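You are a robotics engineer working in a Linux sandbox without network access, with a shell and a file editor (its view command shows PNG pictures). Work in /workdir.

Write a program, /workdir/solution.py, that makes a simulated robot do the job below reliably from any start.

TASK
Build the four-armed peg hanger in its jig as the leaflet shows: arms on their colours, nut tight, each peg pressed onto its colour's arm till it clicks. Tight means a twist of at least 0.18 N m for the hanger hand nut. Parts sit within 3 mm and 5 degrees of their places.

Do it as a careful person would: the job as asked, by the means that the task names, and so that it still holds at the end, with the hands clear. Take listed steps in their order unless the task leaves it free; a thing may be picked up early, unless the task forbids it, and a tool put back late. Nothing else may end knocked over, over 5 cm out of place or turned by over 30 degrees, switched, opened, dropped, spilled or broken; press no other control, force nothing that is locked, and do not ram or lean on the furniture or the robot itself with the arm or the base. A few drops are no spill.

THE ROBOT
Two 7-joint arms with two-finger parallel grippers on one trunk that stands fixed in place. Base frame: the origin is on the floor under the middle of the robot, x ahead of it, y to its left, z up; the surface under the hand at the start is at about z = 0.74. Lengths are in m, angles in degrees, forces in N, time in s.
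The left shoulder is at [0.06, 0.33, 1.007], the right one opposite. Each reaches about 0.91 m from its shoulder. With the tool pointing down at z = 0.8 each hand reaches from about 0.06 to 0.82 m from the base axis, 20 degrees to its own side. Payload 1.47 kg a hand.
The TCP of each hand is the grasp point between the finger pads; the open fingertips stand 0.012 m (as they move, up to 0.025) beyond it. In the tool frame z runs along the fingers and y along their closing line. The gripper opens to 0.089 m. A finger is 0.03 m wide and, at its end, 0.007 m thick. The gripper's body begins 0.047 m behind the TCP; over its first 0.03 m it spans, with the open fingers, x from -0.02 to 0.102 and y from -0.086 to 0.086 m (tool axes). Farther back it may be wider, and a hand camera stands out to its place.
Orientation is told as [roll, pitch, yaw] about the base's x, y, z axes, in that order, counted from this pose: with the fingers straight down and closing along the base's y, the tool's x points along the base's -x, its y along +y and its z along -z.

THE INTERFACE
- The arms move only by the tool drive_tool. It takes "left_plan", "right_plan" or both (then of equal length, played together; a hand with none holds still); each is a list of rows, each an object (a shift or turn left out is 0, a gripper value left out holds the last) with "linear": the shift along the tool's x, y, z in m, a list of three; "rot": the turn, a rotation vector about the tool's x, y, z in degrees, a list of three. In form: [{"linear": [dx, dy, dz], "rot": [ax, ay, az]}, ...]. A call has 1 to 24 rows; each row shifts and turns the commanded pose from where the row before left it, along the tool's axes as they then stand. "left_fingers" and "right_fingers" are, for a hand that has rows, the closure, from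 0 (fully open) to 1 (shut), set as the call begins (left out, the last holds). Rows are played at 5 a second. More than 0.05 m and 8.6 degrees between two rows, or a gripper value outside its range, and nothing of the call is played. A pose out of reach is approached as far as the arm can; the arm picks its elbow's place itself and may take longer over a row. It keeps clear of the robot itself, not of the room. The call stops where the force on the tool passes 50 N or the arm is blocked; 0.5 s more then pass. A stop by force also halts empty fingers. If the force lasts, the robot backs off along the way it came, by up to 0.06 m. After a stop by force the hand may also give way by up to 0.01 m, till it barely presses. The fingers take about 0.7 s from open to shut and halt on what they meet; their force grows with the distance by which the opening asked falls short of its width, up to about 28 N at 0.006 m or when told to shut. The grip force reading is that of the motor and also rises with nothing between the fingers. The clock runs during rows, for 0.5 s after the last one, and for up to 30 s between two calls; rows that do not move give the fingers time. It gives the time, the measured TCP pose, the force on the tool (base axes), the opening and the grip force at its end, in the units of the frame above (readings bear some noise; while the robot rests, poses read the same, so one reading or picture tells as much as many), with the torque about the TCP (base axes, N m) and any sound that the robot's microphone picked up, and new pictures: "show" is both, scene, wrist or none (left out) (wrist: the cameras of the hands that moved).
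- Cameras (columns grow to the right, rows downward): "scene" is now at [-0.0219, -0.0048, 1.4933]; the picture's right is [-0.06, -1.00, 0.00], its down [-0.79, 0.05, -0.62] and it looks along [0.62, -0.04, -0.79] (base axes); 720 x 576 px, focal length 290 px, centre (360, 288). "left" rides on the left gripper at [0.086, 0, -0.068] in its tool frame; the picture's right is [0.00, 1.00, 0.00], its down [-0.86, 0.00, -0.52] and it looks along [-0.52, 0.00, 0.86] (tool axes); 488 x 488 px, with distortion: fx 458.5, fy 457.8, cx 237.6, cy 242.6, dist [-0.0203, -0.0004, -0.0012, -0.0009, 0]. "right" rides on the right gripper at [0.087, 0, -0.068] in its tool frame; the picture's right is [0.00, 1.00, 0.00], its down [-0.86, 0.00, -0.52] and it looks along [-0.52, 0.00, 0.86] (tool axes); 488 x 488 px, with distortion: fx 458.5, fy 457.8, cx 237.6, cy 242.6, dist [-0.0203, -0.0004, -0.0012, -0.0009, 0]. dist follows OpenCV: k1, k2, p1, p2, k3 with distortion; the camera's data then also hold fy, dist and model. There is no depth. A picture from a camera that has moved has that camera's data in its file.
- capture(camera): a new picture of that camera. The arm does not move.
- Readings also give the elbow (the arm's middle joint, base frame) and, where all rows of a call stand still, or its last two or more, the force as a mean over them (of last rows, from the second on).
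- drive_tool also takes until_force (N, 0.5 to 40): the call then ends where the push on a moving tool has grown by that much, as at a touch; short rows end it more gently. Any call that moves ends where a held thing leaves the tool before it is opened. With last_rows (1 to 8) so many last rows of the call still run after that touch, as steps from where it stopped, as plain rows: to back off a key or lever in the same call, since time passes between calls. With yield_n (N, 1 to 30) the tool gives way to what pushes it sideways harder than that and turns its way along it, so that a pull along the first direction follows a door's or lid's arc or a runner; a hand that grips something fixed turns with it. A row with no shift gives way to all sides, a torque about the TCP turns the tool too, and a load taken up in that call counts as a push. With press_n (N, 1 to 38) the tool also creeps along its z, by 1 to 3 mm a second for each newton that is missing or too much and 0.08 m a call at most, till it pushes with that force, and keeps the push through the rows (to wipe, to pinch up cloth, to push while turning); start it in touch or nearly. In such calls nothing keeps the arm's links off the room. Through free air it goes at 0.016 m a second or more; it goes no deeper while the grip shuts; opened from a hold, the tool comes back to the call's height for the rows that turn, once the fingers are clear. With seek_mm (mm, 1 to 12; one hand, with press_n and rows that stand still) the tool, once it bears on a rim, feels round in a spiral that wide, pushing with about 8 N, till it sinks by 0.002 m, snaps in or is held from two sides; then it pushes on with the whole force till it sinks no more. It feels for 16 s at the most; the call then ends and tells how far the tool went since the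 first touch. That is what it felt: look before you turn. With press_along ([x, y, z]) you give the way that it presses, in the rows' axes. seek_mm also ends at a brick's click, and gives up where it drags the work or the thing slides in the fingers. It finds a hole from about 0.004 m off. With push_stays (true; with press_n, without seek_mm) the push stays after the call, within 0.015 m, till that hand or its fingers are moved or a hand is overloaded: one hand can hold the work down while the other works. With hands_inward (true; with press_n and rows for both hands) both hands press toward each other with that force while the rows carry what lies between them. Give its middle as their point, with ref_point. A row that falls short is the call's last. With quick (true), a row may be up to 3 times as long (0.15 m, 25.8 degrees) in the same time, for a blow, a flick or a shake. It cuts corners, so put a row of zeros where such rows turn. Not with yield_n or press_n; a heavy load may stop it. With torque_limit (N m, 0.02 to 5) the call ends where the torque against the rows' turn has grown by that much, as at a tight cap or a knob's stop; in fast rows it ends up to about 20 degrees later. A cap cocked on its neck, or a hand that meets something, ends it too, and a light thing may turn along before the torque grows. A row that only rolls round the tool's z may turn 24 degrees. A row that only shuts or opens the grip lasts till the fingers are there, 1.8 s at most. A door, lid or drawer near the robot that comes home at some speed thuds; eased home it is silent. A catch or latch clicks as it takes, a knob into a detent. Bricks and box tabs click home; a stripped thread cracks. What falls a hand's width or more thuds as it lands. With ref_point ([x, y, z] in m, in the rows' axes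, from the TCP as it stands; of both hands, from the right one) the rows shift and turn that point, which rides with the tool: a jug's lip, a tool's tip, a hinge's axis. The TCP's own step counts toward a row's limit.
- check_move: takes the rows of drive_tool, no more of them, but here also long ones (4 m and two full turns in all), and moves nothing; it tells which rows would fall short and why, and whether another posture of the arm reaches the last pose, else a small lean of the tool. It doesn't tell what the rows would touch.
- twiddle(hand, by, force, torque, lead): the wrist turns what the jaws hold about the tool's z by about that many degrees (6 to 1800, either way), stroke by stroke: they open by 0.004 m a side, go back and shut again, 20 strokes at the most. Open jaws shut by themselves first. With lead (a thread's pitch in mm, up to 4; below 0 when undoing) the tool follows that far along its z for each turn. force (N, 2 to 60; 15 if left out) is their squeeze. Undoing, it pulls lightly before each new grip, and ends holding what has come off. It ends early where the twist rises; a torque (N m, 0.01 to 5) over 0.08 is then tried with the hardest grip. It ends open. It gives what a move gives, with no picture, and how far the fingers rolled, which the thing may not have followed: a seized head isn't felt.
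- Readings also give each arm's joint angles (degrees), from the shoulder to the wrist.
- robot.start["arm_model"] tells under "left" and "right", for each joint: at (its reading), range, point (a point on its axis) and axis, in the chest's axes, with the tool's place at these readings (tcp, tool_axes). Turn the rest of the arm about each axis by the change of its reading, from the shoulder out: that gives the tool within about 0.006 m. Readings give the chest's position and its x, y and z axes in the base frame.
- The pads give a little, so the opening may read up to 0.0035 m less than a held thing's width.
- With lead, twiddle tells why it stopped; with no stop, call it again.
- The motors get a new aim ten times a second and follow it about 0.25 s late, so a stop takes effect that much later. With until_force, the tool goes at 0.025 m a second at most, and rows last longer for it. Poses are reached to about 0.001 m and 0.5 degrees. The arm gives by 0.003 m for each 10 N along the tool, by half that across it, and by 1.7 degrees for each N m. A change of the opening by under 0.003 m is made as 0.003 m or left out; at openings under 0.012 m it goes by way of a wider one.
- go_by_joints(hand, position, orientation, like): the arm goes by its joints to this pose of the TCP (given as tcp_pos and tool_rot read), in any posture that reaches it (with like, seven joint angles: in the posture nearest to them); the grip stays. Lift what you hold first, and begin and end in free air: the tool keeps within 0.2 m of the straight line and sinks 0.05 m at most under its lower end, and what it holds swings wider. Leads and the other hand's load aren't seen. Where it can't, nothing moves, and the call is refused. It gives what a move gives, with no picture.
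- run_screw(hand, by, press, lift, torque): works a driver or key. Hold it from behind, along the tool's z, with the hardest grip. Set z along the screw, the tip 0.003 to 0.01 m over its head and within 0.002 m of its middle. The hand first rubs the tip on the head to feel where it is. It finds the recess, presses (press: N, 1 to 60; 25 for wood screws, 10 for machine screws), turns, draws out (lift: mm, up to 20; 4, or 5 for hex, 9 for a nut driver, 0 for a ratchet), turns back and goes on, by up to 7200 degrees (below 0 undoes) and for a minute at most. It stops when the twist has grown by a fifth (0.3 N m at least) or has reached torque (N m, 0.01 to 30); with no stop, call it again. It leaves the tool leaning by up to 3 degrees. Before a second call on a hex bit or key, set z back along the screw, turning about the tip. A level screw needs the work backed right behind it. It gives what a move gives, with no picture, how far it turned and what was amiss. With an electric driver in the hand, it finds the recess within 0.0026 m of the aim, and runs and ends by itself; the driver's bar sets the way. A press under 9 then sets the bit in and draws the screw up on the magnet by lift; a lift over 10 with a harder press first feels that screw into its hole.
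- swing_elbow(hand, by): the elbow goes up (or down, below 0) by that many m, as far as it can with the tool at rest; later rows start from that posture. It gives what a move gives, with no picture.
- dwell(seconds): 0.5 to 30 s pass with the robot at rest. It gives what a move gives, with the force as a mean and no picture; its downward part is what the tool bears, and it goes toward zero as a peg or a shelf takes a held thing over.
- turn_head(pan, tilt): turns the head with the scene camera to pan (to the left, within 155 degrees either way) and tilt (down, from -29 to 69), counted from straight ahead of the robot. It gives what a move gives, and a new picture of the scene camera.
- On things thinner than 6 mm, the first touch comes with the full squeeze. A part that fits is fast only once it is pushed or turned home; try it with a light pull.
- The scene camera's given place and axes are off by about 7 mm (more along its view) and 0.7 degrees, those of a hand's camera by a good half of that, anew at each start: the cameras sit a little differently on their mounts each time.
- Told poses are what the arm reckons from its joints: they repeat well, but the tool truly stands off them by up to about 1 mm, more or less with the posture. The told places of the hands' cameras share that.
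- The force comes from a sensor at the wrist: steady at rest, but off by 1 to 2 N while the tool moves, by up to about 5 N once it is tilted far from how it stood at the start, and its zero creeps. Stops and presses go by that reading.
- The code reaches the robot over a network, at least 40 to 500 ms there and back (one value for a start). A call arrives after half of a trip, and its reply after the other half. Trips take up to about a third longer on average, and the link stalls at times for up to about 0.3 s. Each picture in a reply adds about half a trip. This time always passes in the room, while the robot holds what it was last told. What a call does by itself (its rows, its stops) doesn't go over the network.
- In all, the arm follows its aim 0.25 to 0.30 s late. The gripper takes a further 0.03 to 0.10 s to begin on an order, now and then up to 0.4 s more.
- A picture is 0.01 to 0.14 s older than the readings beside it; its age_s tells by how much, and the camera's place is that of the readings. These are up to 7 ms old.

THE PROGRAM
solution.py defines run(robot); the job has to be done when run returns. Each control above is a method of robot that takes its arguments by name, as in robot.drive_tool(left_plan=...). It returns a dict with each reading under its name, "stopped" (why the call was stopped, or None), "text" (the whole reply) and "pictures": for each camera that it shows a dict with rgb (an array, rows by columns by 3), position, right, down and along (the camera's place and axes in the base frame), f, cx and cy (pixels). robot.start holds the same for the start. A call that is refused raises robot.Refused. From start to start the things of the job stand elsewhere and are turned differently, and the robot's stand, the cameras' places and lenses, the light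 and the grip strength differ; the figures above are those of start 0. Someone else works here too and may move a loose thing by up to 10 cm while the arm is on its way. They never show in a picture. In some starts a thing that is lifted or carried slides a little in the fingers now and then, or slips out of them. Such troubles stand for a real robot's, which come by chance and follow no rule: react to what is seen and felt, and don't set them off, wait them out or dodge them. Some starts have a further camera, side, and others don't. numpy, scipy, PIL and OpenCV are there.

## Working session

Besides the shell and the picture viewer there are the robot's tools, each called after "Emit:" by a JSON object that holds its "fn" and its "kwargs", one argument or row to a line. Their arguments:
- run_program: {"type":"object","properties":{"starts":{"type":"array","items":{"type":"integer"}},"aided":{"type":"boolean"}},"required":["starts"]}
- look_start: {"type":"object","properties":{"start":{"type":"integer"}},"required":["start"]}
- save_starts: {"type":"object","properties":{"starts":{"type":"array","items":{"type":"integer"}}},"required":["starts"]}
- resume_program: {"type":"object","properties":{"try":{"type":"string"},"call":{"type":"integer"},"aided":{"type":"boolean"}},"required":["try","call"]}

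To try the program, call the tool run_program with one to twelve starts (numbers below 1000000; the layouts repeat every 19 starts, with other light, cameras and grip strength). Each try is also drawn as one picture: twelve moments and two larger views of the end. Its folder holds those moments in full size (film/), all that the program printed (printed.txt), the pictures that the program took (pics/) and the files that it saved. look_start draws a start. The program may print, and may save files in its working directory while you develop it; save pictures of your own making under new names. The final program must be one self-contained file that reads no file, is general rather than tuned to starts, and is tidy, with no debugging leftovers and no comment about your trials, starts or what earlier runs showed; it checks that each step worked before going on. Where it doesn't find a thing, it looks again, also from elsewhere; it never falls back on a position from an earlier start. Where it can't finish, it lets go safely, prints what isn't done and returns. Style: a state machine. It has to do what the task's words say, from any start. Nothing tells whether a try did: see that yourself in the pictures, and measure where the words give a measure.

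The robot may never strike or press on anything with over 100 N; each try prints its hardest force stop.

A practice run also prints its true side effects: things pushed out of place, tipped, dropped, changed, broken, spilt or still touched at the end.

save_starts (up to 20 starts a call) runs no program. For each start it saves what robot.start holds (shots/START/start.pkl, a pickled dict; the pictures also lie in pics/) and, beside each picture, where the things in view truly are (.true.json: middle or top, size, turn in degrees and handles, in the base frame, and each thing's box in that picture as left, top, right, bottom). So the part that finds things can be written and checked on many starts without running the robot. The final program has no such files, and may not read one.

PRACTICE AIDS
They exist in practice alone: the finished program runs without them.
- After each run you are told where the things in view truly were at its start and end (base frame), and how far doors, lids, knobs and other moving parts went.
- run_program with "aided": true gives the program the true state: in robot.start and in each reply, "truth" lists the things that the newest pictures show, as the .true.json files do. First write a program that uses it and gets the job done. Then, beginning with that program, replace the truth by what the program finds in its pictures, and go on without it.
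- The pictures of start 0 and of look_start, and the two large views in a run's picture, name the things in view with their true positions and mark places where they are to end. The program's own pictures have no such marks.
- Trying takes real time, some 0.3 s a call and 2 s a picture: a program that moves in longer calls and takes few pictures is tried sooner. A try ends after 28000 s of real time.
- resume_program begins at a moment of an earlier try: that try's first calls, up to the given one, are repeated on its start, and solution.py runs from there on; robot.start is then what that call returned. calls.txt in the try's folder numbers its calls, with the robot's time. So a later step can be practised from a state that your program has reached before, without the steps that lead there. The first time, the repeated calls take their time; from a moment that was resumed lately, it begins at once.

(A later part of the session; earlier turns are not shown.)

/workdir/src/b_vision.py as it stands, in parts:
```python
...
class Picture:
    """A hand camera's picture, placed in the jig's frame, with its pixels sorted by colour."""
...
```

```bash
cd /workdir && cat src/b_vision.py src/c_robot.py
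```

```text
# ---------------------------------------------------------------- pictures

COLOURS = ('yellow', 'blue', 'green', 'pink', 'orange', 'white')
OPPONENT = {'yellow': (0.3, 0.7, -1), 'blue': (-0.8, -0.2, 1), 'green': (-0.5, 1, -0.5), 'pink': (0.6, -1, 0.4),
            'orange': (1, -0.6, -0.4), 'white': (0, 0.2, 0.8), 'dark': (-0.33, -0.34, -0.33)}


class Picture:
    """A hand camera's picture, placed in the jig's frame, with its pixels sorted by colour."""

    def __init__(self, data, hand):
        self.hand, self.opening = hand, hand.opening
        axes = np.array([data['right'], data['down'], data['along']]).T
        self.told = frame(data['position'], Rotation.from_matrix(axes).as_matrix())
        self.focal = np.array([data['f'], data.get('fy', data['f'])])
        self.centre = np.array([data['cx'], data['cy']])
        self.distortion = np.array(data.get('dist', np.zeros(5)), float)
        self.raw = data['rgb']
        self.size = np.array(self.raw.shape[1::-1])
        self.develop()

    def develop(self):
        """Balance the white and find the place and the colours, by the hand's present calibration."""
        self.camera = inverse(self.hand.jig) @ self.told @ self.hand.mount
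        self.tool = inverse(self.hand.jig) @ self.told @ inverse(CAMERA)
        self.to_camera = inverse(self.camera)
        self.rgb = cv2.GaussianBlur(self.raw.astype(np.float32), (0, 0), 0.7) * self.hand.white_gain.astype(np.float32)
        hue, saturation, value = cv2.split(cv2.cvtColor(self.rgb, cv2.COLOR_RGB2HSV))
        vivid = (saturation > 0.42) & (value > 30)
        yellow = self.hand.yellow_hue
        self.masks = {
            'yellow': vivid & (hue > yellow - 6) & (hue < 68) & (saturation > 0.55),
            'blue': vivid & (hue > 190) & (hue < 235),
            'green': vivid & (hue > 75) & (hue < 150),
            'pink': (saturation > 0.3) & (value > 30) & ((hue > 305) | (hue < 8))}

    def project(self, points, to_camera=None):
        inside = apply(self.to_camera if to_camera is None else to_camera, points)
        depth = np.maximum(inside[..., 2], 5 * MM)
        x, y = np.clip(inside[..., 0] / depth, -2.5, 2.5), np.clip(inside[..., 1] / depth, -2.5, 2.5)
        k1, k2, p1, p2, k3 = self.distortion
        square = np.minimum(x * x + y * y, 1.0)
        gain = 1 + square * (k1 + square * (k2 + square * k3))
        bent = np.stack([x * gain + 2 * p1 * x * y + p2 * (square + 2 * x * x),
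                         y * gain + 2 * p2 * x * y + p1 * (square + 2 * y * y)], -1)
        return bent * self.focal + self.centre

    def rays(self, pixels):
        matrix = np.array([[self.focal[0], 0, self.centre[0]], [0, self.focal[1], self.centre[1]], [0, 0, 1]])
        flat = cv2.undistortPoints(np.reshape(pixels, (-1, 1, 2)).astype(float), matrix, self.distortion)[:, 0]
        return unit(np.c_[flat, np.ones(len(flat))]) @ self.camera[:3, :3].T

    def on_level(self, pixels, height):
        rays = self.rays(pixels)
        return self.camera[:3, 3] + rays * ((height - self.camera[2, 3]) / np.minimum(rays[:, 2], -0.05))[:, None]

    def shows(self, pixels, border=3):
        return ((pixels >= border) & (pixels <= self.size - 1 - border)).all(-1)

    def at(self, image, pixels):
        """An image's values at the nearest pixels."""
        column, row = np.moveaxis(np.clip(np.rint(pixels), 0, self.size - 1).astype(int), -1, 0)
        return image[row, column]

    def edges(self, colour, pixels, normals, reach):
        """Along each outward normal, how far off the colour's edge lies (pixels), and whether there is one."""
        steps = np.arange(-reach - 4, reach + 4.25, 0.5)
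        lines = (pixels[:, None] + normals[:, None] * steps[:, None]).astype(np.float32)
        signal = cv2.remap(self.rgb, lines, None, cv2.INTER_LINEAR) @ np.float32(OPPONENT[colour])
        fall = (signal[:, :-4] - signal[:, 4:])[:, 2:-2]
        places = steps[4:-4]
        if colour in self.masks:
            member = self.at(self.masks[colour], lines).astype(np.float32)
            member = ndimage.uniform_filter1d(member, 4, axis=1)
            evidence, least = member[:, 1:-7] - member[:, 7:-1], 0.45
        else:
            evidence, least = fall / np.maximum(abs(signal).max(1, keepdims=True), 20), 0.12
        evidence = evidence * (abs(places) <= reach + 0.5)
        best = np.argmax(evidence * (1 - 0.3 * abs(places) / reach), 1)
        weight = np.clip(fall, 0, None) * (abs(places - places[best, None]) <= 2)
        weight = np.clip(weight - 0.5 * weight.max(1, keepdims=True), 0, None)
        found = (evidence.max(1) > least) & (weight.max(1) > 2)
        return weight @ places / (weight.sum(1) + 1e-9), found


Edges = namedtuple('Edges', 'picture points targets normals')      # model points and where they are seen


def misfit(edges, to_camera):
    return dot(edges.picture.project(edges.points, to_camera) - edges.targets, edges.normals)


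def solve(errors, start, prior, scale, rounds=3):
    """Robust Gauss-Newton on pixel errors; prior holds the standard deviations of the unknowns about zero."""
    unknowns = start.copy()
    for _ in range(rounds):
        base = errors(unknowns)
        slope = np.stack([errors(unknowns + 1e-5 * axis) - base for axis in np.eye(len(start))], 1) / 1e-5
        weighted = slope.T / (1 + (base / scale) ** 2) ** 2
        unknowns -= np.linalg.solve(weighted @ slope + np.diag(prior ** -2.0), weighted @ base + unknowns / prior ** 2)
    return unknowns


# ---------------------------------------------------------------- the hub and the cameras' calibration

def seat_marks(colour):
    """Points on the edges of a coloured seat, and the outward directions there."""
    across, along = np.linspace(-10, 10, 12), np.linspace(15, 38, 14)
    marks = np.array([(13, y, 0, -1, 0, 0) for y in across]
                     + [(x, 12 * side, 0, 0, side, 0) for x in along for side in (1, -1)], float)
    rotation = turn('z', SEATS[colour])[:3, :3]
    return marks[:, :3] @ rotation.T * MM, marks[:, 3:] @ rotation.T


def seat_edges(picture, to_camera, reach):
    found = []
    for colour in SEATS:
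        points, outward = seat_marks(colour)
        pixels = picture.project(points, to_camera)
        along = unit(picture.project(points + MM * np.cross(outward, (0, 0, 1)), to_camera) - pixels)
        normals = along[:, ::-1] * (1, -1)
        normals *= np.sign(dot(normals, picture.project(points + MM * outward, to_camera) - pixels))[:, None]
        offsets, good = picture.edges(colour, pixels, normals, reach)
        good &= picture.shows(pixels)
        found.append((points[good], (pixels + normals * offsets[:, None])[good], normals[good]))
    return Edges(picture, *map(np.concatenate, zip(*found)))


def find_hub(picture, height):
    """The hub's edges and its pose in the picture's frame, from four colour patches in their order; or None."""
    spots = []
    for colour in SEATS:
        _, _, stats, centres = cv2.connectedComponentsWithStats(picture.masks[colour].astype(np.uint8))
        centres, areas = centres[1:], stats[1:, cv2.CC_STAT_AREA]
        if not (areas > 80).any():
            return None
        largest = np.argsort(-areas)[:min(14, (areas > 80).sum())]
        spots.append(picture.on_level(centres[largest], height) @ (1, 1j, 0))
    pattern = 28 * MM * np.exp(1j * np.radians(list(SEATS.values())))
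    groups = np.array(list(itertools.product(*spots)))
    middles = groups.mean(1)
    turns = np.angle((groups - middles[:, None]) @ pattern.conj())
    errors = abs(groups - middles[:, None] - pattern * np.exp(1j * turns[:, None])).max(1)
    best = errors.argmin()
    if errors[best] > 8 * MM:
        return None
    hub = shift(middles[best].real, middles[best].imag, height) @ turn('z', np.degrees(turns[best]))
    step = np.zeros(6)
    for reach in (10, 6, 3, 2):
        edges = seat_edges(picture, picture.to_camera @ hub @ nudge(step), reach)
        step = solve(lambda s: misfit(edges, picture.to_camera @ hub @ nudge(s)), step, spread(10, (0.5, 0.5, 10)), reach / 3)
    hub = hub @ nudge(step)
    return (edges, hub) if (abs(misfit(edges, picture.to_camera @ hub)) < 1).sum() > 90 else None


def calibrate(hand, sightings):
    """Fit the camera's mount and the jig's pose to the hub's edges as seen from several sides."""
    def errors(unknowns):
        mount, jig = nudge(unknowns[:6]), level @ nudge(unknowns[6:])
        return np.concatenate([misfit(edges, inverse(edges.picture.told @ mount) @ jig) for edges in sightings])

    level = hand.jig
    unknowns = np.zeros(12)
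    for scale in (20, 4, 1):
        unknowns = solve(errors, unknowns, np.r_[spread(2.5, 0.2), spread(20, (0.05, 0.05, 5))], scale)
    jig = level @ nudge(unknowns[6:])
    hand.mount, hand.jig = nudge(unknowns[:6]), frame(jig[:3, 3]) @ turn('z', heading(jig))
    return np.median(abs(errors(unknowns)))


def learn_colours(hand, pictures):
    """Take the camera's white from the bare hub and its yellow from the yellow seat."""
    bare = np.concatenate([apply(turn('z', angle), box((28, 32, 36), (-4, 0, 4), [0])) for angle in (0, 90, 180, 270)])
    seat = apply(turn('z', SEATS['yellow']), box((17, 24, 30, 36), (-9, -7, 7, 9), [0]))
    white, yellow = (np.concatenate([picture.at(picture.raw, picture.project(points)) for picture in pictures]) + 1.0
                     for points in (bare, seat))
    hand.white_gain = np.median(white.mean(1, keepdims=True) / white, 0)
    hues = cv2.cvtColor(np.float32(yellow * hand.white_gain)[None], cv2.COLOR_RGB2HSV)[0, :, 0]
    hand.yellow_hue = float(np.median(hues))


# ---------------------------------------------------------------- the robot

FULL_OPENING = 89 * MM
CAMERA = frame((0.0866, 0, -0.068), Rotation.from_matrix(
    np.array([[0, 1, 0], [-0.8560, 0, -0.5170], [-0.5170, 0, 0.8560]]).T).as_matrix())
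UPPER_ARM, FOREARM, FOREARM_KINK, WRIST_OFFSET, TOOL_LENGTH = 0.2977, 0.3512, np.radians(12.75), 0.076, 0.247
ROW_SHIFT, ROW_TURN, CALL_ROWS = 0.045, 8.2, 24


class Trouble(Exception):
    """A step did not go as it should."""


class Dropped(Trouble):
    """The held part is no longer in the hand."""


def fingertip(opening):
    """How far the fingertips stand beyond the TCP."""
    return np.sqrt(0.055 ** 2 - (opening / 2 - 0.009) ** 2) - 0.030


def finger_pieces(opening):
    inner, tip = opening / 2 / MM, fingertip(opening) / MM
    return [box((-16, 16), (side * inner, side * (inner + thick)), (tip - start, tip - end))
            for side in (1, -1) for thick, start, end in ((7, 0, 8), (13, 7.5, 40))]


def knuckle_pieces(opening):
    inner, tip = opening / 2 / MM, fingertip(opening) / MM
    wide = 57 + 0.7 * inner
    return [np.concatenate([box((-half, half), [side * y], [z]) for y, z in outline])
            for side in (1, -1) for half, outline in (
                (15, [(inner, tip - 40), (inner + 13, tip - 40), (inner + 31, tip - 57), (inner + 5, tip - 70)]),
                (9, [(inner + 29, tip - 54), (wide, -39), (wide, -48), (52, -70), (20, -55)]))]


BODY = [np.concatenate([box((-24, 24), (-52, 52), [-46]), box((-38, 38), (-46, 46), [-150])]),
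        box((-57, -30), (-17, 17), (-120, -78)), box((66, 104), (-20, 20), (-98, -47)),
        box((24, 66), (-8, 8), (-125, -47)), lathe([(54, -150), (54, -290)], sides=12)]


class Hand:
    """One arm: where its tool is, what it can reach, and its moves, all in the jig's frame."""

    def __init__(self, robot, name):
        self.robot, self.name = robot, name
        self.side = 1 if name == 'left' else -1
        self.reply = robot.start
        self.shoulder = np.add(robot.start['chest position'], robot.start['arm_model'][name]['point'][0])
        self.jig = np.eye(4)            # the jig in the base frame, as this arm reckons it
        self.mount = np.eye(4)          # the true camera in the told camera's frame
        self.offset = np.zeros(6)       # tool as told by the camera's data, less tool as told by the readings
        self.white_gain, self.yellow_hue = np.ones(3), 47.0
        self.aim = self.told()
        self.sounds = ''

    def reading(self, name):
        return self.reply[f'{self.name}_{name}']

    def told(self):
        rotation = Rotation.from_euler('xyz', self.reading('tool_rot'), degrees=True).as_matrix()
        return frame(self.reading('tcp_pos'), rotation) @ DOWN

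    def corrected(self, pose, sign):
        rotation = Rotation.from_rotvec(sign * self.offset[3:]).as_matrix() @ pose[:3, :3]
        return frame(pose[:3, 3] + sign * self.offset[:3], rotation)

    @property
    def pose(self):
        return inverse(self.jig) @ self.corrected(self.told(), 1)

    @property
    def aimed(self):
        return inverse(self.jig) @ self.corrected(self.aim, 1)

    @property
    def opening(self):
        return self.reading('grip_width')

    @property
    def camera(self):
        """The true camera in the tool's frame."""
        return CAMERA @ self.mount

    def posture(self, poses):
        """With the elbow up: spare reach (m), the wrist's bend and the last joint's turn (degrees)."""
        poses = self.jig @ poses
        x, z = poses[..., :3, 0], poses[..., :3, 2]
        flange = poses[..., :3, 3] - TOOL_LENGTH * z - self.shoulder
        forearm = unit(flange * (1, 1, 0))
        for _ in range(5):
            outward = unit(forearm - dot(forearm, z)[..., None] * z)
            wrist = flange - WRIST_OFFSET * outward
            span = np.linalg.norm(wrist, axis=-1)
            fold = np.arccos(np.clip((span ** 2 + FOREARM ** 2 - UPPER_ARM ** 2) / (2 * span * FOREARM), -1, 1))
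            rise = (np.arcsin(wrist[..., 2] / span) - fold - FOREARM_KINK)[..., None]
            forearm = np.cos(rise) * unit(wrist * (1, 1, 0)) + np.sin(rise) * (0, 0, 1)
        bend = np.degrees(np.arccos(np.clip(dot(forearm, z), -1, 1)))
        twist = np.degrees(np.arctan2(dot(np.cross(outward, x), z), dot(outward, x)))
        return np.minimum(UPPER_ARM + FOREARM - span, span - 0.2), bend, twist

    def strain(self, poses):
        """0 for an easy pose, growing toward the arm's limits, infinite beyond them."""
        spare, bend, twist = self.posture(poses)
        cost = (2 * np.clip(1 - spare / 0.04, 0, None) ** 2 + 2 * np.clip((35 - bend) / 15, 0, None) ** 2
                + 2 * np.clip((abs(twist) - 140) / 25, 0, None) ** 2)
        return np.where((spare > 0.006) & (bend > 18) & (bend < 150) & (abs(twist) < 165), cost, np.inf)

    def call(self, control, **arguments):
        """Make a call that moves this hand, and take in its readings."""
        self.reply = getattr(self.robot, control)(**arguments)
        self.sounds += ' '.join(line for line in self.reply['text'].splitlines() if line.startswith('sound'))
        stopped = self.reply['stopped']
        distance, angle = gap(self.aim, self.told())
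        if stopped or control != 'drive_tool' or distance > 6 * MM or angle > 3:
            self.aim = self.told()
        if stopped and 'left the tool' in stopped:
            raise Dropped('the part left the fingers')
        return stopped

    def drive(self, poses, row_shift=ROW_SHIFT, rest=0, opening=None, **options):
        """Go through poses in straight steps, then rest for some rows. Tells why it stopped, or None."""
        aims = [self.aim]
        for pose in poses:
            start, goal = aims[-1], self.corrected(self.jig @ pose, -1)
            distance, angle = gap(start, goal)
            count = int(max(distance / row_shift, angle / ROW_TURN)) + 1
            step = step_between(start, goal)
            aims += [start @ nudge(step * (index + 1) / count) for index in range(count)]
        aims += [aims[-1]] * rest
        if opening is not None:
            options[f'{self.name}_fingers'] = float(np.clip(1 - opening / FULL_OPENING, 0, 1))
        for first in range(0, len(aims) - 1, CALL_ROWS):
            part = aims[first:first + CALL_ROWS + 1]
            steps = [step_between(a, b).round(7) for a, b in zip(part, part[1:])]
            rows = [{'linear': step[:3].tolist(), 'rot': np.degrees(step[3:]).tolist()} for step in steps]
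            self.aim = part[-1]
            stopped = self.call('drive_tool', **{f'{self.name}_plan': rows}, **options)
            if stopped:
                return stopped
        return None

    def grip(self, opening):
        self.drive([], rest=2, opening=opening)

    def settle(self, goal, tolerance=0.4 * MM):
        """Work off what is left of a move's error."""
        for attempt in range(4):
            distance, angle = gap(self.pose, goal)
            if distance < tolerance * (1 + attempt / 3) and angle < 0.3 + 0.05 * attempt:
                return
            error = step_between(self.pose, goal)
            self.drive([self.aimed @ nudge(0.6 * error) if attempt else goal], rest=1)

    def sweep(self, start, goal):
        """Poses along a straight move whose turn keeps the last joint inside its range."""
        tilt = swing(start[:3, 2], goal[:3, 2])
        tilted = frame(rotation=Rotation.from_rotvec(tilt).as_matrix() @ start[:3, :3])
        short = heading(inverse(tilted) @ goal)
        wanted = self.posture(goal)[2] - self.posture(start)[2]
        roll = short + 360 * np.round((wanted - short) / 360)
        distance = np.linalg.norm(goal[:3, 3] - start[:3, 3])
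        count = int(max(distance / ROW_SHIFT, np.hypot(roll, np.degrees(np.linalg.norm(tilt))) / ROW_TURN)) + 1
        return [frame(start[:3, 3] + share * (goal[:3, 3] - start[:3, 3]),
                      Rotation.from_rotvec(share * tilt).as_matrix() @ start[:3, :3]) @ turn('z', share * roll)
                for share in np.arange(1, count + 1) / count]

    def look(self):
        """A new picture from this hand's camera."""
        picture = Picture(self.robot.capture(camera=self.name)['pictures'][self.name], self)
        tool, told = picture.told @ inverse(CAMERA), self.told()
        offset = np.r_[tool[:3, 3] - told[:3, 3], Rotation.from_matrix(tool[:3, :3] @ told[:3, :3].T).as_rotvec()]
        if np.linalg.norm(offset[:3]) < 5 * MM:
            self.offset = offset
        return picture
```

```bash
cd /workdir && cat src/d_scene.py dev/survey_job.py && cat runs/006_start18/printed.txt
```

```text
# ---------------------------------------------------------------- the room that the hands have

CELL = 2 * MM
AREA_FROM, AREA_TO = np.array([-0.36, -0.66]), np.array([0.52, 0.66])


class Relief:
    """The highest thing over each spot of the table."""

    def __init__(self, pieces):
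        heights = np.full(np.rint((AREA_TO - AREA_FROM) / CELL).astype(int), TABLE_Z, np.float32)
        for piece in sorted(pieces, key=lambda piece: piece[:, 2].max()):
            outline = cv2.convexHull(np.rint((piece[:, 1::-1] - AREA_FROM[::-1]) / CELL * 16).astype(np.int32))
            cv2.fillConvexPoly(heights, outline, float(piece[:, 2].max()), shift=4)
        self.heights = heights
        self.grown = {}

    @staticmethod
    def cells(points):
        limit = np.rint((AREA_TO - AREA_FROM) / CELL) - 1
        return tuple(np.moveaxis(np.clip(np.rint((points[..., :2] - AREA_FROM) / CELL), 0, limit).astype(int), -1, 0))

    def add(self, points):
        np.maximum.at(self.heights, self.cells(points), points[:, 2])
        self.grown = {}

    def under(self, points, margin):
        """The greatest height within a margin of each point."""
        radius = int(round(margin / CELL))
        if radius not in self.grown:
            disc = cv2.getStructuringElement(cv2.MORPH_ELLIPSE, (2 * radius + 1,) * 2)
            self.grown[radius] = cv2.dilate(self.heights, disc)
        return self.grown[radius][self.cells(points)]

    def room(self, poses, points, margin):
        """How far each pose could sink before one of its points meets something."""
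        poses = np.reshape(poses, (-1, 4, 4)).astype(np.float32)
        room = []
        for first in range(0, len(poses), 200):
            placed = apply(poses[first:first + 200], points.astype(np.float32))
            room.append((placed[..., 2] - self.under(placed, margin)).min(-1))
        return np.concatenate(room) if room else np.zeros(0)


class Gripper:
    """Points on the gripper's surface at one opening."""
    made = {}
    body = surface_points(BODY, 13 * MM)

    def __new__(cls, opening):
        key = int(round(opening / (2 * MM)))
        if key not in cls.made:
            cls.made[key] = gripper = super().__new__(cls)
            gripper.fingers = surface_points(finger_pieces(2 * MM * key), 5 * MM)
            gripper.knuckles = surface_points(knuckle_pieces(2 * MM * key), 7 * MM)
        return cls.made[key]

    def room(self, relief, poses, extra=0.0):
        """How far each pose could sink and still keep a safe distance from everything."""
        return np.min([relief.room(poses, self.fingers, 2 * MM + extra) - 1.5 * MM,
                       relief.room(poses, self.knuckles, 6 * MM + extra) - 4 * MM,
                       relief.room(poses, self.body, 10 * MM + extra) - 6 * MM], 0)


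def viewpoints(hand, target, distance, relief):
    """Reachable, free tool poses that aim the camera at a target, and their costs."""
    tilts = [(0, 0), (12, 0), (-12, 0), (24, 0), (-24, 0), (0, 12), (0, -12), (0, 24), (0, -24)]
    poses = np.array([turn('z', yaw) @ DOWN @ turn('yx', tilt) for yaw in range(0, 360, 15) for tilt in tilts])
    cameras = poses @ hand.camera
    poses[:, :3, 3] = target - distance * cameras[:, :3, 2] - cameras[:, :3, 3]
    costs = hand.strain(poses) + ((180 - lean(poses)) / 24) ** 2
    poses, costs = poses[costs < np.inf], costs[costs < np.inf]
    free = Gripper(hand.opening).room(relief, poses, 10 * MM) > 10 * MM
    return poses[free], costs[free]


def route(hand, goal, relief, load=None):
    """Poses that lead to a goal: up as far as need be, across, and down. load holds a carried part's points."""
    start, gripper = hand.aimed, Gripper(hand.opening)
    shoulder = apply(inverse(hand.jig), hand.shoulder[None])[0]

    def within_reach(pose):
        inward = unit((shoulder - pose[:3, 3]) * (1, 1, 0))
        return frame(1.1 * max(0.0, 6 * MM - hand.posture(pose)[0]) * inward) @ pose

    def room(poses):
        room = gripper.room(relief, poses, 6 * MM)
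        return room if load is None else np.minimum(room, relief.room(poses, load, 10 * MM))

    best = None
    for upright in (False, True):
        for level in np.arange(min(start[2, 3], goal[2, 3]), 0.4, 0.015):
            corners = [raised(pose, max(0.0, level - pose[2, 3])) for pose in (start, goal)]
            if upright:
                corners[1:1] = [frame(pose[:3, 3], Rotation.from_rotvec(swing(pose[:3, 2], -np.eye(3)[2])).as_matrix()
                                      @ pose[:3, :3]) for pose in corners]
            corners = [within_reach(pose) for pose in corners]
            across = [corners[0]] + [pose for a, b in zip(corners, corners[1:]) for pose in hand.sweep(a, b)]
            between = [a @ nudge(step_between(a, b) * share) for a, b in zip(across, across[1:]) for share in (1 / 3, 2 / 3)]
            if room(np.array(across + between)).min() > 6 * MM:
                spare, bend, twist = hand.posture(np.array(across))
                fault = max(0, 15 - bend.min()) + max(0, abs(twist).max() - 170) + max(0, -spare.min() / MM)
                if best is None or fault < best[0]:
                    best = fault, across + [goal]
                break
        if best and best[0] == 0:
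            break
    if best is None:
        raise Trouble('no free way')
    path = [start] + best[1]
    return [b for a, b in zip(path, path[1:]) if max(gap(a, b)) > 1e-6] or [goal]


class Job:
    def __init__(self, robot):
        self.hands = [Hand(robot, name) for name in ('right', 'left')]
        self.relief = Relief([BOARD] + JIG + [apply(p, box((-14, 14), (-6, 6), (0, 56))) for p in RACK])
        self.relief.add(surface_points([np.array([(x, y, z) for y in (-.3, .3) for x, z in ((.16, -.1), (.32, .17), (.32, -.1))])], 2 * MM))
        self.pics = []

    def travel(self, hand, goal):
        st = hand.drive(route(hand, goal, self.relief), rest=2)
        d, a = gap(hand.pose, goal)
        print(hand.name, 'travel', (goal[:3, 3] / MM).round(), 'err', round(d / MM, 1), round(a, 2), st, hand.reading('joint angles'), np.round(hand.posture(goal), 3), hand.reply['t'])

    def look(self, hand, tag):
        p = hand.look(); p.tag = tag; self.pics.append(p); return p

    def park(self, hand):
        self.travel(hand, inverse(hand.jig) @ shift(0.30, hand.side * 0.47, 1.06) @ turn('z', hand.side * 100) @ DOWN)

    def views(self, hand, target, distance, count):
        poses, costs = viewpoints(hand, np.array(target), distance, self.relief)
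        looks = (poses @ hand.camera)[:, :3, 2]
        chosen = [np.argmin(costs + abs(hand.posture(poses)[2] - hand.side * 125) / 40)]
        while len(chosen) < count:
            apart = np.degrees(np.arccos(np.clip(looks @ looks[chosen].T, -1, 1))).min(1)
            chosen.append(np.argmax(np.minimum(apart, 50) / 10 - costs))
        chosen = poses[chosen]
        twist = hand.posture(chosen)[2]
        order = np.argsort(twist)
        if abs(twist[order[-1]] - hand.posture(hand.pose)[2]) < abs(twist[order[0]] - hand.posture(hand.pose)[2]):
            order = order[::-1]
        return chosen[order]

    def run(self):
        right, left = self.hands
        for hand in self.hands:
            hand.jig = shift(0.55, 0, HUB_ABOVE_FLOOR)
        rel = self.relief
        self.relief = Relief([box((-400, 500), (-600, 600), (-100, 60))])
        self.park(left)
        self.travel(right, inverse(right.jig) @ shift(0.42, -0.05, 1.1) @ DOWN)
        p = self.look(right, 'first')
        hub = right.jig @ find_hub(p, 0)[1]
        self.relief = rel
        for hand in self.hands:
            hand.jig = frame(hub[:3, 3]) @ turn('z', heading(hub))
            sightings = []
            for pose in self.views(hand, (0, 0, 0), 0.19, 5):
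                self.travel(hand, pose)
                r = find_hub(self.look(hand, 'hub'), 0)
                print('  hub', r and (len(r[0].points), (r[1][:3, 3] / MM).round(1)))
                if r: sightings.append(r[0])
            e = calibrate(hand, sightings)
            for s in sightings: s.picture.develop()
            learn_colours(hand, [s.picture for s in sightings])
            print('CAL', hand.name, round(e, 2), (hand.jig[:3, 3] / MM).round(2), round(heading(hand.jig), 2), (step_between(np.eye(4), hand.mount) * [1e3, 1e3, 1e3, 57.3, 57.3, 57.3]).round(2), hand.white_gain.round(3), round(hand.yellow_hue, 1))
            for target, n in (((0.02, 0.0, BOARD_Z), 2), ((0.02, hand.side * 0.27, BOARD_Z), 3)):
                for pose in self.views(hand, target, 0.46, n):
                    self.travel(hand, pose)
                    self.look(hand, 'over')
            post = turn('z', hand.side * 135) @ shift(0.15)
            goal = frame(post[:3, 3] + (0, 0, 0.04)) @ turn('z', hand.side * 135) @ DOWN
            self.travel(hand, goal); hand.grip(0.012); self.look(hand, 'post')
            st = hand.drive([raised(goal, -0.02)], row_shift=0.002, until_force=3)
            print('TOUCH', hand.name, 'tip z', round((hand.pose[2, 3] - fingertip(hand.opening)) / MM, 2), hand.reading('force'), (hand.offset * [1e3, 1e3, 1e3, 57.3, 57.3, 57.3]).round(2), st)
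            hand.drive([goal]); hand.grip(FULL_OPENING)
            self.park(hand)
        dump(self.pics, self.hands, 'survey.pkl')


def dump(pics, hands, name):
    import pickle
    pickle.dump({'hands': {h.name: dict(jig=h.jig, mount=h.mount, white_gain=h.white_gain, yellow_hue=h.yellow_hue, shoulder=h.shoulder) for h in hands},
                 'pics': [dict(hand=p.hand.name, opening=p.opening, told=p.told, focal=p.focal, centre=p.centre, distortion=p.distortion, raw=p.raw, tag=p.tag) for p in pics]}, open(name, 'wb'))


def run(robot):
    Job(robot).run()
left travel [-250.  470.  220.] err 0.3 0.3 None [19.7, -50.0, -31.6, 134.2, -23.6, 91.3, -82.6] [  0.162  83.961 110.246] 4.8
right travel [-130.  -50.  260.] err 0.6 0.1 None [59.1, -4.2, -20.2, 99.5, -1.5, 84.5, -140.9] [ 1.39000e-01  8.44460e+01 -1.42133e+02] 6.4
right travel [-10.   6.  95.] err 0.3 0.21 None [42.1, 43.0, -24.9, 64.0, 17.0, 76.2, -130.5] [ 4.1000e-02  7.4833e+01 -1.2240e+02] 9.0
  hub (155, array([-0.4,  5. ,  1.4]))
right travel [ 0. 12. 95.] err 0.4 0.04 None [45.0, 48.8, -34.2, 57.0, 25.4, 80.7, -73.3] [ 3.0000e-02  7.7275e+01 -6.2358e+01] 11.8
  hub (154, array([3.8, 9.5, 1.6]))
right travel [10.  6. 95.] err 0.4 0.25 None [45.4, 52.4, -40.1, 53.0, 30.9, 83.3, -15.7] [ 2.4000e-02  7.8821e+01 -3.1900e+00] 14.6
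  hub (121, array([9.6, 8.2, 1.9]))
right travel [10. -6. 95.] err 0.2 0.24 None [49.6, 53.4, -49.5, 56.2, 37.8, 83.9, 40.1] [2.9000e-02 7.7539e+01 5.5924e+01] 17.4
  hub (155, array([11.2,  2.5,  1.6]))
right travel [ -0. -12.  95.] err 0.6 0.15 None [55.5, 54.3, -58.9, 61.7, 44.1, 84.5, 96.6] [4.00000e-02 7.50560e+01 1.15852e+02] 20.1
  hub (153, array([ 7.1, -1.7,  1.7]))
CAL right 0.14 [660.49 -29.68 838.36] -0.41 [ 1.26  4.21  3.44 -0.09  0.15  0.07] [0.992 1.006 1.003] 50.6
right travel [ -35. -215.  200.] err 0.8 0.4 None [57.0, 32.5, -73.0, 85.2, 42.8, 85.6, 88.2] [1.02000e-01 7.32430e+01 1.06616e+02] 22.6
right travel [-133.   38.  240.] err 0.7 0.07 None [57.1, 24.0, -30.0, 69.9, 11.8, 89.0, -135.6] [ 5.40000e-02  8.80680e+01 -1.28644e+02] 31.0
right travel [ -93. -161.  240.] err 1.1 0.1 None [51.6, 12.4, -41.9, 86.5, 8.4, 84.2, -125.3] [ 9.80000e-02  8.35090e+01 -1.19093e+02] 33.1
right travel [ -18. -423.  240.] err 0.8 0.22 None [26.3, 43.0, -72.9, 61.4, 41.3, 100.1, 73.2] [4.3000e-02 8.9802e+01 9.3511e+01] 41.0
right travel [-246. -344.  148.] err 1.1 0.23 None [103.3, 65.0, -133.9, 150.0, 64.0, 79.3, 107.1] [6.30000e-02 4.37430e+01 1.44967e+02] 43.7
right travel [-106. -106.   40.] err 1.2 0.12 None [78.0, 34.3, -66.0, 108.6, 35.8, 61.1, -47.5] [  0.179  52.58  -23.039] 50.7
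TOUCH right tip z -0.87 [0.0, -0.1, 0.7] [-0.22  0.84 -1.29  0.    0.1  -0.11] stopped in row 11 (right hand): the force on the tool changed by as much as was asked; the commanded pose now lies on the row's line, as far along as the tool got
right travel [-357. -443.  222.] err 1.2 0.15 None [120.2, 43.1, -160.3, 135.0, 13.4, 86.5, -125.9] [   0.162   83.961 -110.246] 61.3
left travel [-30.  -8.  90.] err 4.1 0.59 None [48.7, 38.3, -18.3, 73.8, 2.8, 61.4, -131.9] [6.10000e-02 6.22250e+01 1.24818e+02] 65.1
  hub (147, array([5.8, 4.2, 0.4]))
left travel [-11. -20.  93.] err 3.0 0.47 None [54.8, 50.6, -34.7, 57.1, 16.6, 72.6, -32.5] [2.7000e-02 7.2289e+01 2.0410e+01] 68.9
  hub (153, array([4.9, 2.4, 0.1]))
left travel [-8.  2. 95.] err 2.8 0.19 None [60.0, 43.7, -42.0, 73.6, 28.4, 61.3, 2.8] [  0.063  57.606 -19.259] 71.3
  hub (160, array([5.8, 1.1, 0.3]))
left travel [ 0. 23. 93.] err 3.1 0.21 None [56.4, 45.2, -45.2, 72.3, 41.2, 66.7, 38.5] [  0.061  59.262 -54.37 ] 73.7
  hub None
left travel [-25.  43.  82.] err 3.0 0.29 None [70.3, 38.8, -56.7, 95.4, 59.7, 54.2, 111.1] [   0.135   38.097 -131.176] 77.2
  hub (147, array([7.7, 2.7, 0.4]))
CAL left 0.17 [660.99 -30.74 839.57] -0.01 [-1.79  1.1  -1.62  0.06  0.08  0.19] [0.965 1.008 1.028] 50.5
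left travel [ -5. 163. 231.] err 2.8 0.37 None [61.3, 32.7, -62.5, 75.8, 31.7, 76.3, 76.3] [ 6.9000e-02  7.0871e+01 -9.3795e+01] 79.9
left travel [-195.    1.  200.] err 2.7 0.47 None [70.5, 5.7, -26.9, 101.6, -6.1, 65.0, -134.1] [  0.145  65.102 131.905] 88.1
left travel [-111.  196.  238.] err 1.4 0.44 None [59.1, 10.2, -45.3, 89.7, 7.4, 83.1, -136.9] [1.05000e-01 8.28580e+01 1.31375e+02] 90.2
left travel [-18. 416. 238.] err 0.7 0.4 None [36.2, 44.3, -77.9, 64.5, 43.8, 100.3, 77.2] [ 4.8000e-02  8.8801e+01 -9.9573e+01] 98.4
left travel [-213.  406.  149.] err 0.2 0.45 None [96.0, 53.8, -127.9, 141.3, 64.1, 79.8, 91.7] [ 1.09000e-01  4.66370e+01 -1.22679e+02] 101.0
left travel [-106.  106.   40.] err 2.2 0.45 None [80.4, 41.1, -66.3, 101.6, 41.1, 65.9, -44.4] [ 0.154 54.829 17.787] 107.6
TOUCH left tip z 0.16 [-0.2, -0.3, 0.2] [ 0.29 -0.47  0.64  0.    0.03 -0.1 ] stopped in row 10 (left hand): the force on the tool changed by as much as was asked; the commanded pose now lies on the row's line, as far along as the tool got
left travel [-361.  501.  220.] err 2.0 0.35 None [119.7, 43.4, -159.9, 135.9, 13.9, 85.6, -126.6] [  0.162  83.961 110.246] 117.9
```

```bash
cd /workdir && python3 - <<'E'
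import pickle,numpy as np
from scipy.spatial.transform import Rotation as R
s=pickle.load(open('shots/18/start.pkl','rb'))
for n in ('left','right'):
    m=s['arm_model'][n]
    print(n,{k:np.round(v,3).tolist() for k,v in m.items()})
print(s['text'][:1500])
def fk(n,q):
    m=s['arm_model'][n]; T=np.eye(4); pts=[]
    for a,p,ax,qq in zip(m['at'],m['point'],m['axis'],q):
        pts.append((T@np.r_[p,1])[:3])
        M=np.eye(4); M[:3,:3]=R.from_rotvec(np.radians(qq-a)*np.array(ax)).as_matrix(); M[:3,3]=p-M[:3,:3]@p
        T=T@M
    return np.array(pts)+s['chest position']
import re
for l in open('runs/006_start18/printed.txt'):
    m=re.match(r'(\w+) travel (\[.*?\]).*None (\[.*?\])',l)
    if m:
        q=eval(m[3]); p=fk(m[1],q); print(m[1],m[2],q,'elbow',p[3].round(2),'wrist',p[5].round(2))
E
head -20 runs/006_start18/calls.txt | cut -c1-200; ls runs/006_start18
```

```text
1 4.8 s drive_tool
2 6.4 s drive_tool
3 6.5 s capture
4 9.0 s drive_tool
5 9.1 s capture
6 11.8 s drive_tool
7 11.9 s capture
8 14.6 s drive_tool
9 14.7 s capture
10 17.4 s drive_tool
11 17.5 s capture
12 20.1 s drive_tool
13 20.2 s capture
14 22.6 s drive_tool
15 22.7 s capture
16 28.2 s drive_tool
17 31.0 s drive_tool
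18 31.1 s capture
19 33.1 s drive_tool
20 33.2 s capture
calls.txt
film
film.png
pics
printed.txt
solution.py
survey.pklTraceback (most recent call last):
  File "<stdin>", line 6, in <module>
    return _wrapfunc(a, 'round', decimals=decimals, out=out)
    return _wrapit(obj, method, *args, **kwds)
    result = getattr(arr, method)(*args, **kwds)
numpy._core._exceptions._UFuncOutputCastingError: Cannot cast ufunc 'multiply' output from dtype('float64') to dtype('bool') with casting rule 'same_kind'
```

```bash
cd /workdir && cat > dev/fk.py <<'E'
import pickle,numpy as np,re,sys
from scipy.spatial.transform import Rotation as R
s=pickle.load(open('shots/18/start.pkl','rb'))
def fk(n,q):
    m=s['arm_model'][n]; T=np.eye(4); pts=[]
    for a,p,ax,qq in zip(m['at'],m['point'],m['axis'],q):
        p=np.array(p)
        pts.append((T@np.r_[p,1])[:3])
        M=np.eye(4); M[:3,:3]=R.from_rotvec(np.radians(qq-a)*np.array(ax)).as_matrix(); M[:3,3]=p-M[:3,:3]@p
        T=T@M
    return np.array(pts)+s['chest position']
if __name__=='__main__':
    for n in ('left','right'):
        print(n,s['arm_model'][n])
    for l in open('runs/006_start18/printed.txt'):
        m=re.match(r'(\w+) travel (\[.*?\]).*None (\[.*?\])',l)
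        if m:
            q=eval(m[3]); p=fk(m[1],q); print(m[1],m[2],q,'elbow',p[3].round(2),'wrist',p[5].round(2))
E
python3 dev/fk.py
```

```text
left {'at': [63.32, -30.42, -23.66, 110.52, -11.81, 97.54, -138.97], 'range': [[-175.0, 175.0], [-116.0, 118.0], [-175.0, 175.0], [-3.0, 181.0], [-175.0, 175.0], [-95.0, 178.0], [-175.0, 175.0]], 'point': [[0.06, 0.33, 0.0], [0.06, 0.33, 0.0], [-0.0066, 0.4625, 0.2527], [0.0308, 0.435, 0.277], [0.2898, 0.2306, 0.3974], [0.2898, 0.2306, 0.3974], [0.3472, 0.1806, 0.3005]], 'axis': [[0.0, 0.0, -1.0], [0.8935, 0.449, 0.0], [0.2273, -0.4524, -0.8624], [0.663, 0.7205, -0.2032], [-0.7477, 0.6508, -0.132], [0.6566, 0.7543, -0.0003], [-0.0004, 0.0008, 1.0]], 'slides': [False, False, False, False, False, False, False], 'tcp': [0.3472, 0.1805, 0.1507], 'tool_axes': [[-1.0, 0.0001, -0.0004], [0.0001, 1.0, -0.0008], [0.0004, -0.0008, -1.0]]}
right {'at': [58.43, -19.81, -19.37, 105.29, -6.49, 93.54, -140.26], 'range': [[-175.0, 175.0], [-116.0, 118.0], [-175.0, 175.0], [-3.0, 181.0], [-175.0, 175.0], [-95.0, 178.0], [-175.0, 175.0]], 'point': [[0.06, -0.33, 0.0], [0.06, -0.33, 0.0], [0.008, -0.4146, 0.2757], [0.0472, -0.384, 0.2924], [0.3122, -0.1752, 0.39], [0.3122, -0.1752, 0.39], [0.3706, -0.1267, 0.2928]], 'axis': [[0.0, 0.0, 1.0], [-0.852, 0.5236, 0.0], [-0.1774, -0.2887, 0.9408], [-0.6403, 0.7598, 0.1124], [0.7677, 0.638, 0.0603], [-0.6391, 0.7691, -0.0005], [-0.0009, -0.0013, -1.0]], 'slides': [False, False, False, False, False, False, False], 'tcp': [0.3704, -0.1269, 0.143], 'tool_axes': [[-1.0, 0.0002, 0.0009], [0.0002, 1.0, -0.0013], [-0.0009, -0.0013, -1.0]]}
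left [-250.  470.  220.] [19.7, -50.0, -31.6, 134.2, -23.6, 91.3, -82.6] elbow [-0.12  0.42  1.23] wrist [0.22 0.47 1.31]
right [-130.  -50.  260.] [59.1, -4.2, -20.2, 99.5, -1.5, 84.5, -140.9] elbow [ 0.09 -0.32  1.3 ] wrist [ 0.36 -0.1   1.35]
right [-10.   6.  95.] [42.1, 43.0, -24.9, 64.0, 17.0, 76.2, -130.5] elbow [ 0.25 -0.19  1.19] wrist [ 0.57 -0.05  1.18]
right [ 0. 12. 95.] [45.0, 48.8, -34.2, 57.0, 25.4, 80.7, -73.3] elbow [ 0.26 -0.17  1.17] wrist [ 0.58 -0.04  1.18]
right [10.  6. 95.] [45.4, 52.4, -40.1, 53.0, 30.9, 83.3, -15.7] elbow [ 0.26 -0.17  1.15] wrist [ 0.59 -0.05  1.18]
right [10. -6. 95.] [49.6, 53.4, -49.5, 56.2, 37.8, 83.9, 40.1] elbow [ 0.26 -0.16  1.15] wrist [ 0.59 -0.05  1.18]
right [ -0. -12.  95.] [55.5, 54.3, -58.9, 61.7, 44.1, 84.5, 96.6] elbow [ 0.24 -0.15  1.16] wrist [ 0.58 -0.05  1.18]
right [ -35. -215.  200.] [57.0, 32.5, -73.0, 85.2, 42.8, 85.6, 88.2] elbow [ 0.19 -0.21  1.25] wrist [ 0.54 -0.27  1.28]
right [-133.   38.  240.] [57.1, 24.0, -30.0, 69.9, 11.8, 89.0, -135.6] elbow [ 0.17 -0.21  1.26] wrist [ 0.46 -0.03  1.33]
right [ -93. -161.  240.] [51.6, 12.4, -41.9, 86.5, 8.4, 84.2, -125.3] elbow [ 0.15 -0.27  1.28] wrist [ 0.49 -0.2   1.33]
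right [ -18. -423.  240.] [26.3, 43.0, -72.9, 61.4, 41.3, 100.1, 73.2] elbow [ 0.27 -0.28  1.21] wrist [ 0.58 -0.41  1.33]
right [-246. -344.  148.] [103.3, 65.0, -133.9, 150.0, 64.0, 79.3, 107.1] elbow [ 0.04 -0.08  1.16] wrist [ 0.28 -0.33  1.2 ]
right [-106. -106.   40.] [78.0, 34.3, -66.0, 108.6, 35.8, 61.1, -47.5] elbow [ 0.14 -0.16  1.24] wrist [ 0.48 -0.13  1.13]
right [-357. -443.  222.] [120.2, 43.1, -160.3, 135.0, 13.4, 86.5, -125.9] elbow [-0.01 -0.18  1.25] wrist [ 0.25 -0.42  1.31]
left [-30.  -8.  90.] [48.7, 38.3, -18.3, 73.8, 2.8, 61.4, -131.9] elbow [0.22 0.18 1.21] wrist [ 0.51 -0.01  1.16]
left [-11. -20.  93.] [54.8, 50.6, -34.7, 57.1, 16.6, 72.6, -32.5] elbow [0.23 0.14 1.16] wrist [ 0.53 -0.04  1.16]
left [-8.  2. 95.] [60.0, 43.7, -42.0, 73.6, 28.4, 61.3, 2.8] elbow [0.21 0.15 1.19] wrist [0.52 0.01 1.16]
left [ 0. 23. 93.] [56.4, 45.2, -45.2, 72.3, 41.2, 66.7, 38.5] elbow [0.22 0.16 1.19] wrist [0.55 0.04 1.16]
left [-25.  43.  82.] [70.3, 38.8, -56.7, 95.4, 59.7, 54.2, 111.1] elbow [0.17 0.15 1.22] wrist [0.5  0.08 1.13]
left [ -5. 163. 231.] [61.3, 32.7, -62.5, 75.8, 31.7, 76.3, 76.3] elbow [0.19 0.2  1.24] wrist [0.53 0.15 1.3 ]
left [-195.    1.  200.] [70.5, 5.7, -26.9, 101.6, -6.1, 65.0, -134.1] elbow [0.11 0.27 1.29] wrist [0.36 0.03 1.27]
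left [-111.  196.  238.] [59.1, 10.2, -45.3, 89.7, 7.4, 83.1, -136.9] elbow [0.14 0.27 1.29] wrist [0.47 0.18 1.32]
left [-18. 416. 238.] [36.2, 44.3, -77.9, 64.5, 43.8, 100.3, 77.2] elbow [0.26 0.25 1.21] wrist [0.58 0.35 1.32]
left [-213.  406.  149.] [96.0, 53.8, -127.9, 141.3, 64.1, 79.8, 91.7] elbow [0.08 0.11 1.21] wrist [0.32 0.36 1.21]
left [-106.  106.   40.] [80.4, 41.1, -66.3, 101.6, 41.1, 65.9, -44.4] elbow [0.14 0.13 1.21] wrist [0.48 0.08 1.13]
left [-361.  501.  220.] [119.7, 43.4, -159.9, 135.9, 13.9, 85.6, -126.6] elbow [-0.01  0.18  1.25] wrist [0.25 0.42 1.3 ]
```

```bash
cd /workdir && cat > dev/load.py <<'E'
import pickle, types, numpy as np, cv2, sys, os
def lib(*names):
    m = types.ModuleType('sol')
    exec(compile(''.join(open(f'/workdir/src/{n}').read() for n in sorted(os.listdir('/workdir/src')) if n.endswith('.py') and (not names or n[0] in names)), 'sol', 'exec'), m.__dict__)
    return m
def load(m, path):
    d = pickle.load(open(path, 'rb'))
    hands = {}
    for n, h in d['hands'].items():
        hands[n] = types.SimpleNamespace(name=n, opening=0.089, **h)
    pics = []
    for p in d['pics']:
        h = hands[p['hand']]; h.opening = p['opening']
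        raw = p['raw'] if getattr(p['raw'], 'ndim', 1) == 3 else cv2.imdecode(p['raw'], 1)
        t = p['told']
        pic = m.Picture(dict(rgb=raw, position=t[:3, 3], right=t[:3, 0], down=t[:3, 1], along=t[:3, 2], f=p['focal'][0], fy=p['focal'][1], cx=p['centre'][0], cy=p['centre'][1], dist=p['distortion']), h)
        pic.tag = p['tag']; pics.append(pic)
    return hands, pics, d
def mont(ims, cols, out='/workdir/pics/m.png', scale=1.0, labels=None):
    ims = [np.ascontiguousarray(i) for i in ims]
    if scale != 1: ims = [cv2.resize(i, None, fx=scale, fy=scale, interpolation=cv2.INTER_AREA if scale < 1 else cv2.INTER_CUBIC) for i in ims]
    h = max(i.shape[0] for i in ims); w = max(i.shape[1] for i in ims)
    rows = -(-len(ims) // cols); M = np.zeros((rows * h, cols * w, 3), np.uint8)
    for k, i in enumerate(ims):
        i = i.copy()
        cv2.putText(i, str(labels[k] if labels else k), (3, 14), 0, 0.5, (255, 0, 0), 1)
        M[k // cols * h:k // cols * h + i.shape[0], k % cols * w:k % cols * w + i.shape[1]] = i
    cv2.imwrite(out, M[..., ::-1])
E
python3 - <<'E'
import sys; sys.path.insert(0,'/workdir/dev')
from load import *
m=lib(); hands,pics,d=load(m,'/workdir/runs/006_start18/survey.pkl')
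sel=[i for i,p in enumerate(pics) if p.tag in('over','first')]+[15]
mont([pics[i].raw for i in sel],4,scale=0.8,labels=sel)
E
```

```text
(no output)
```

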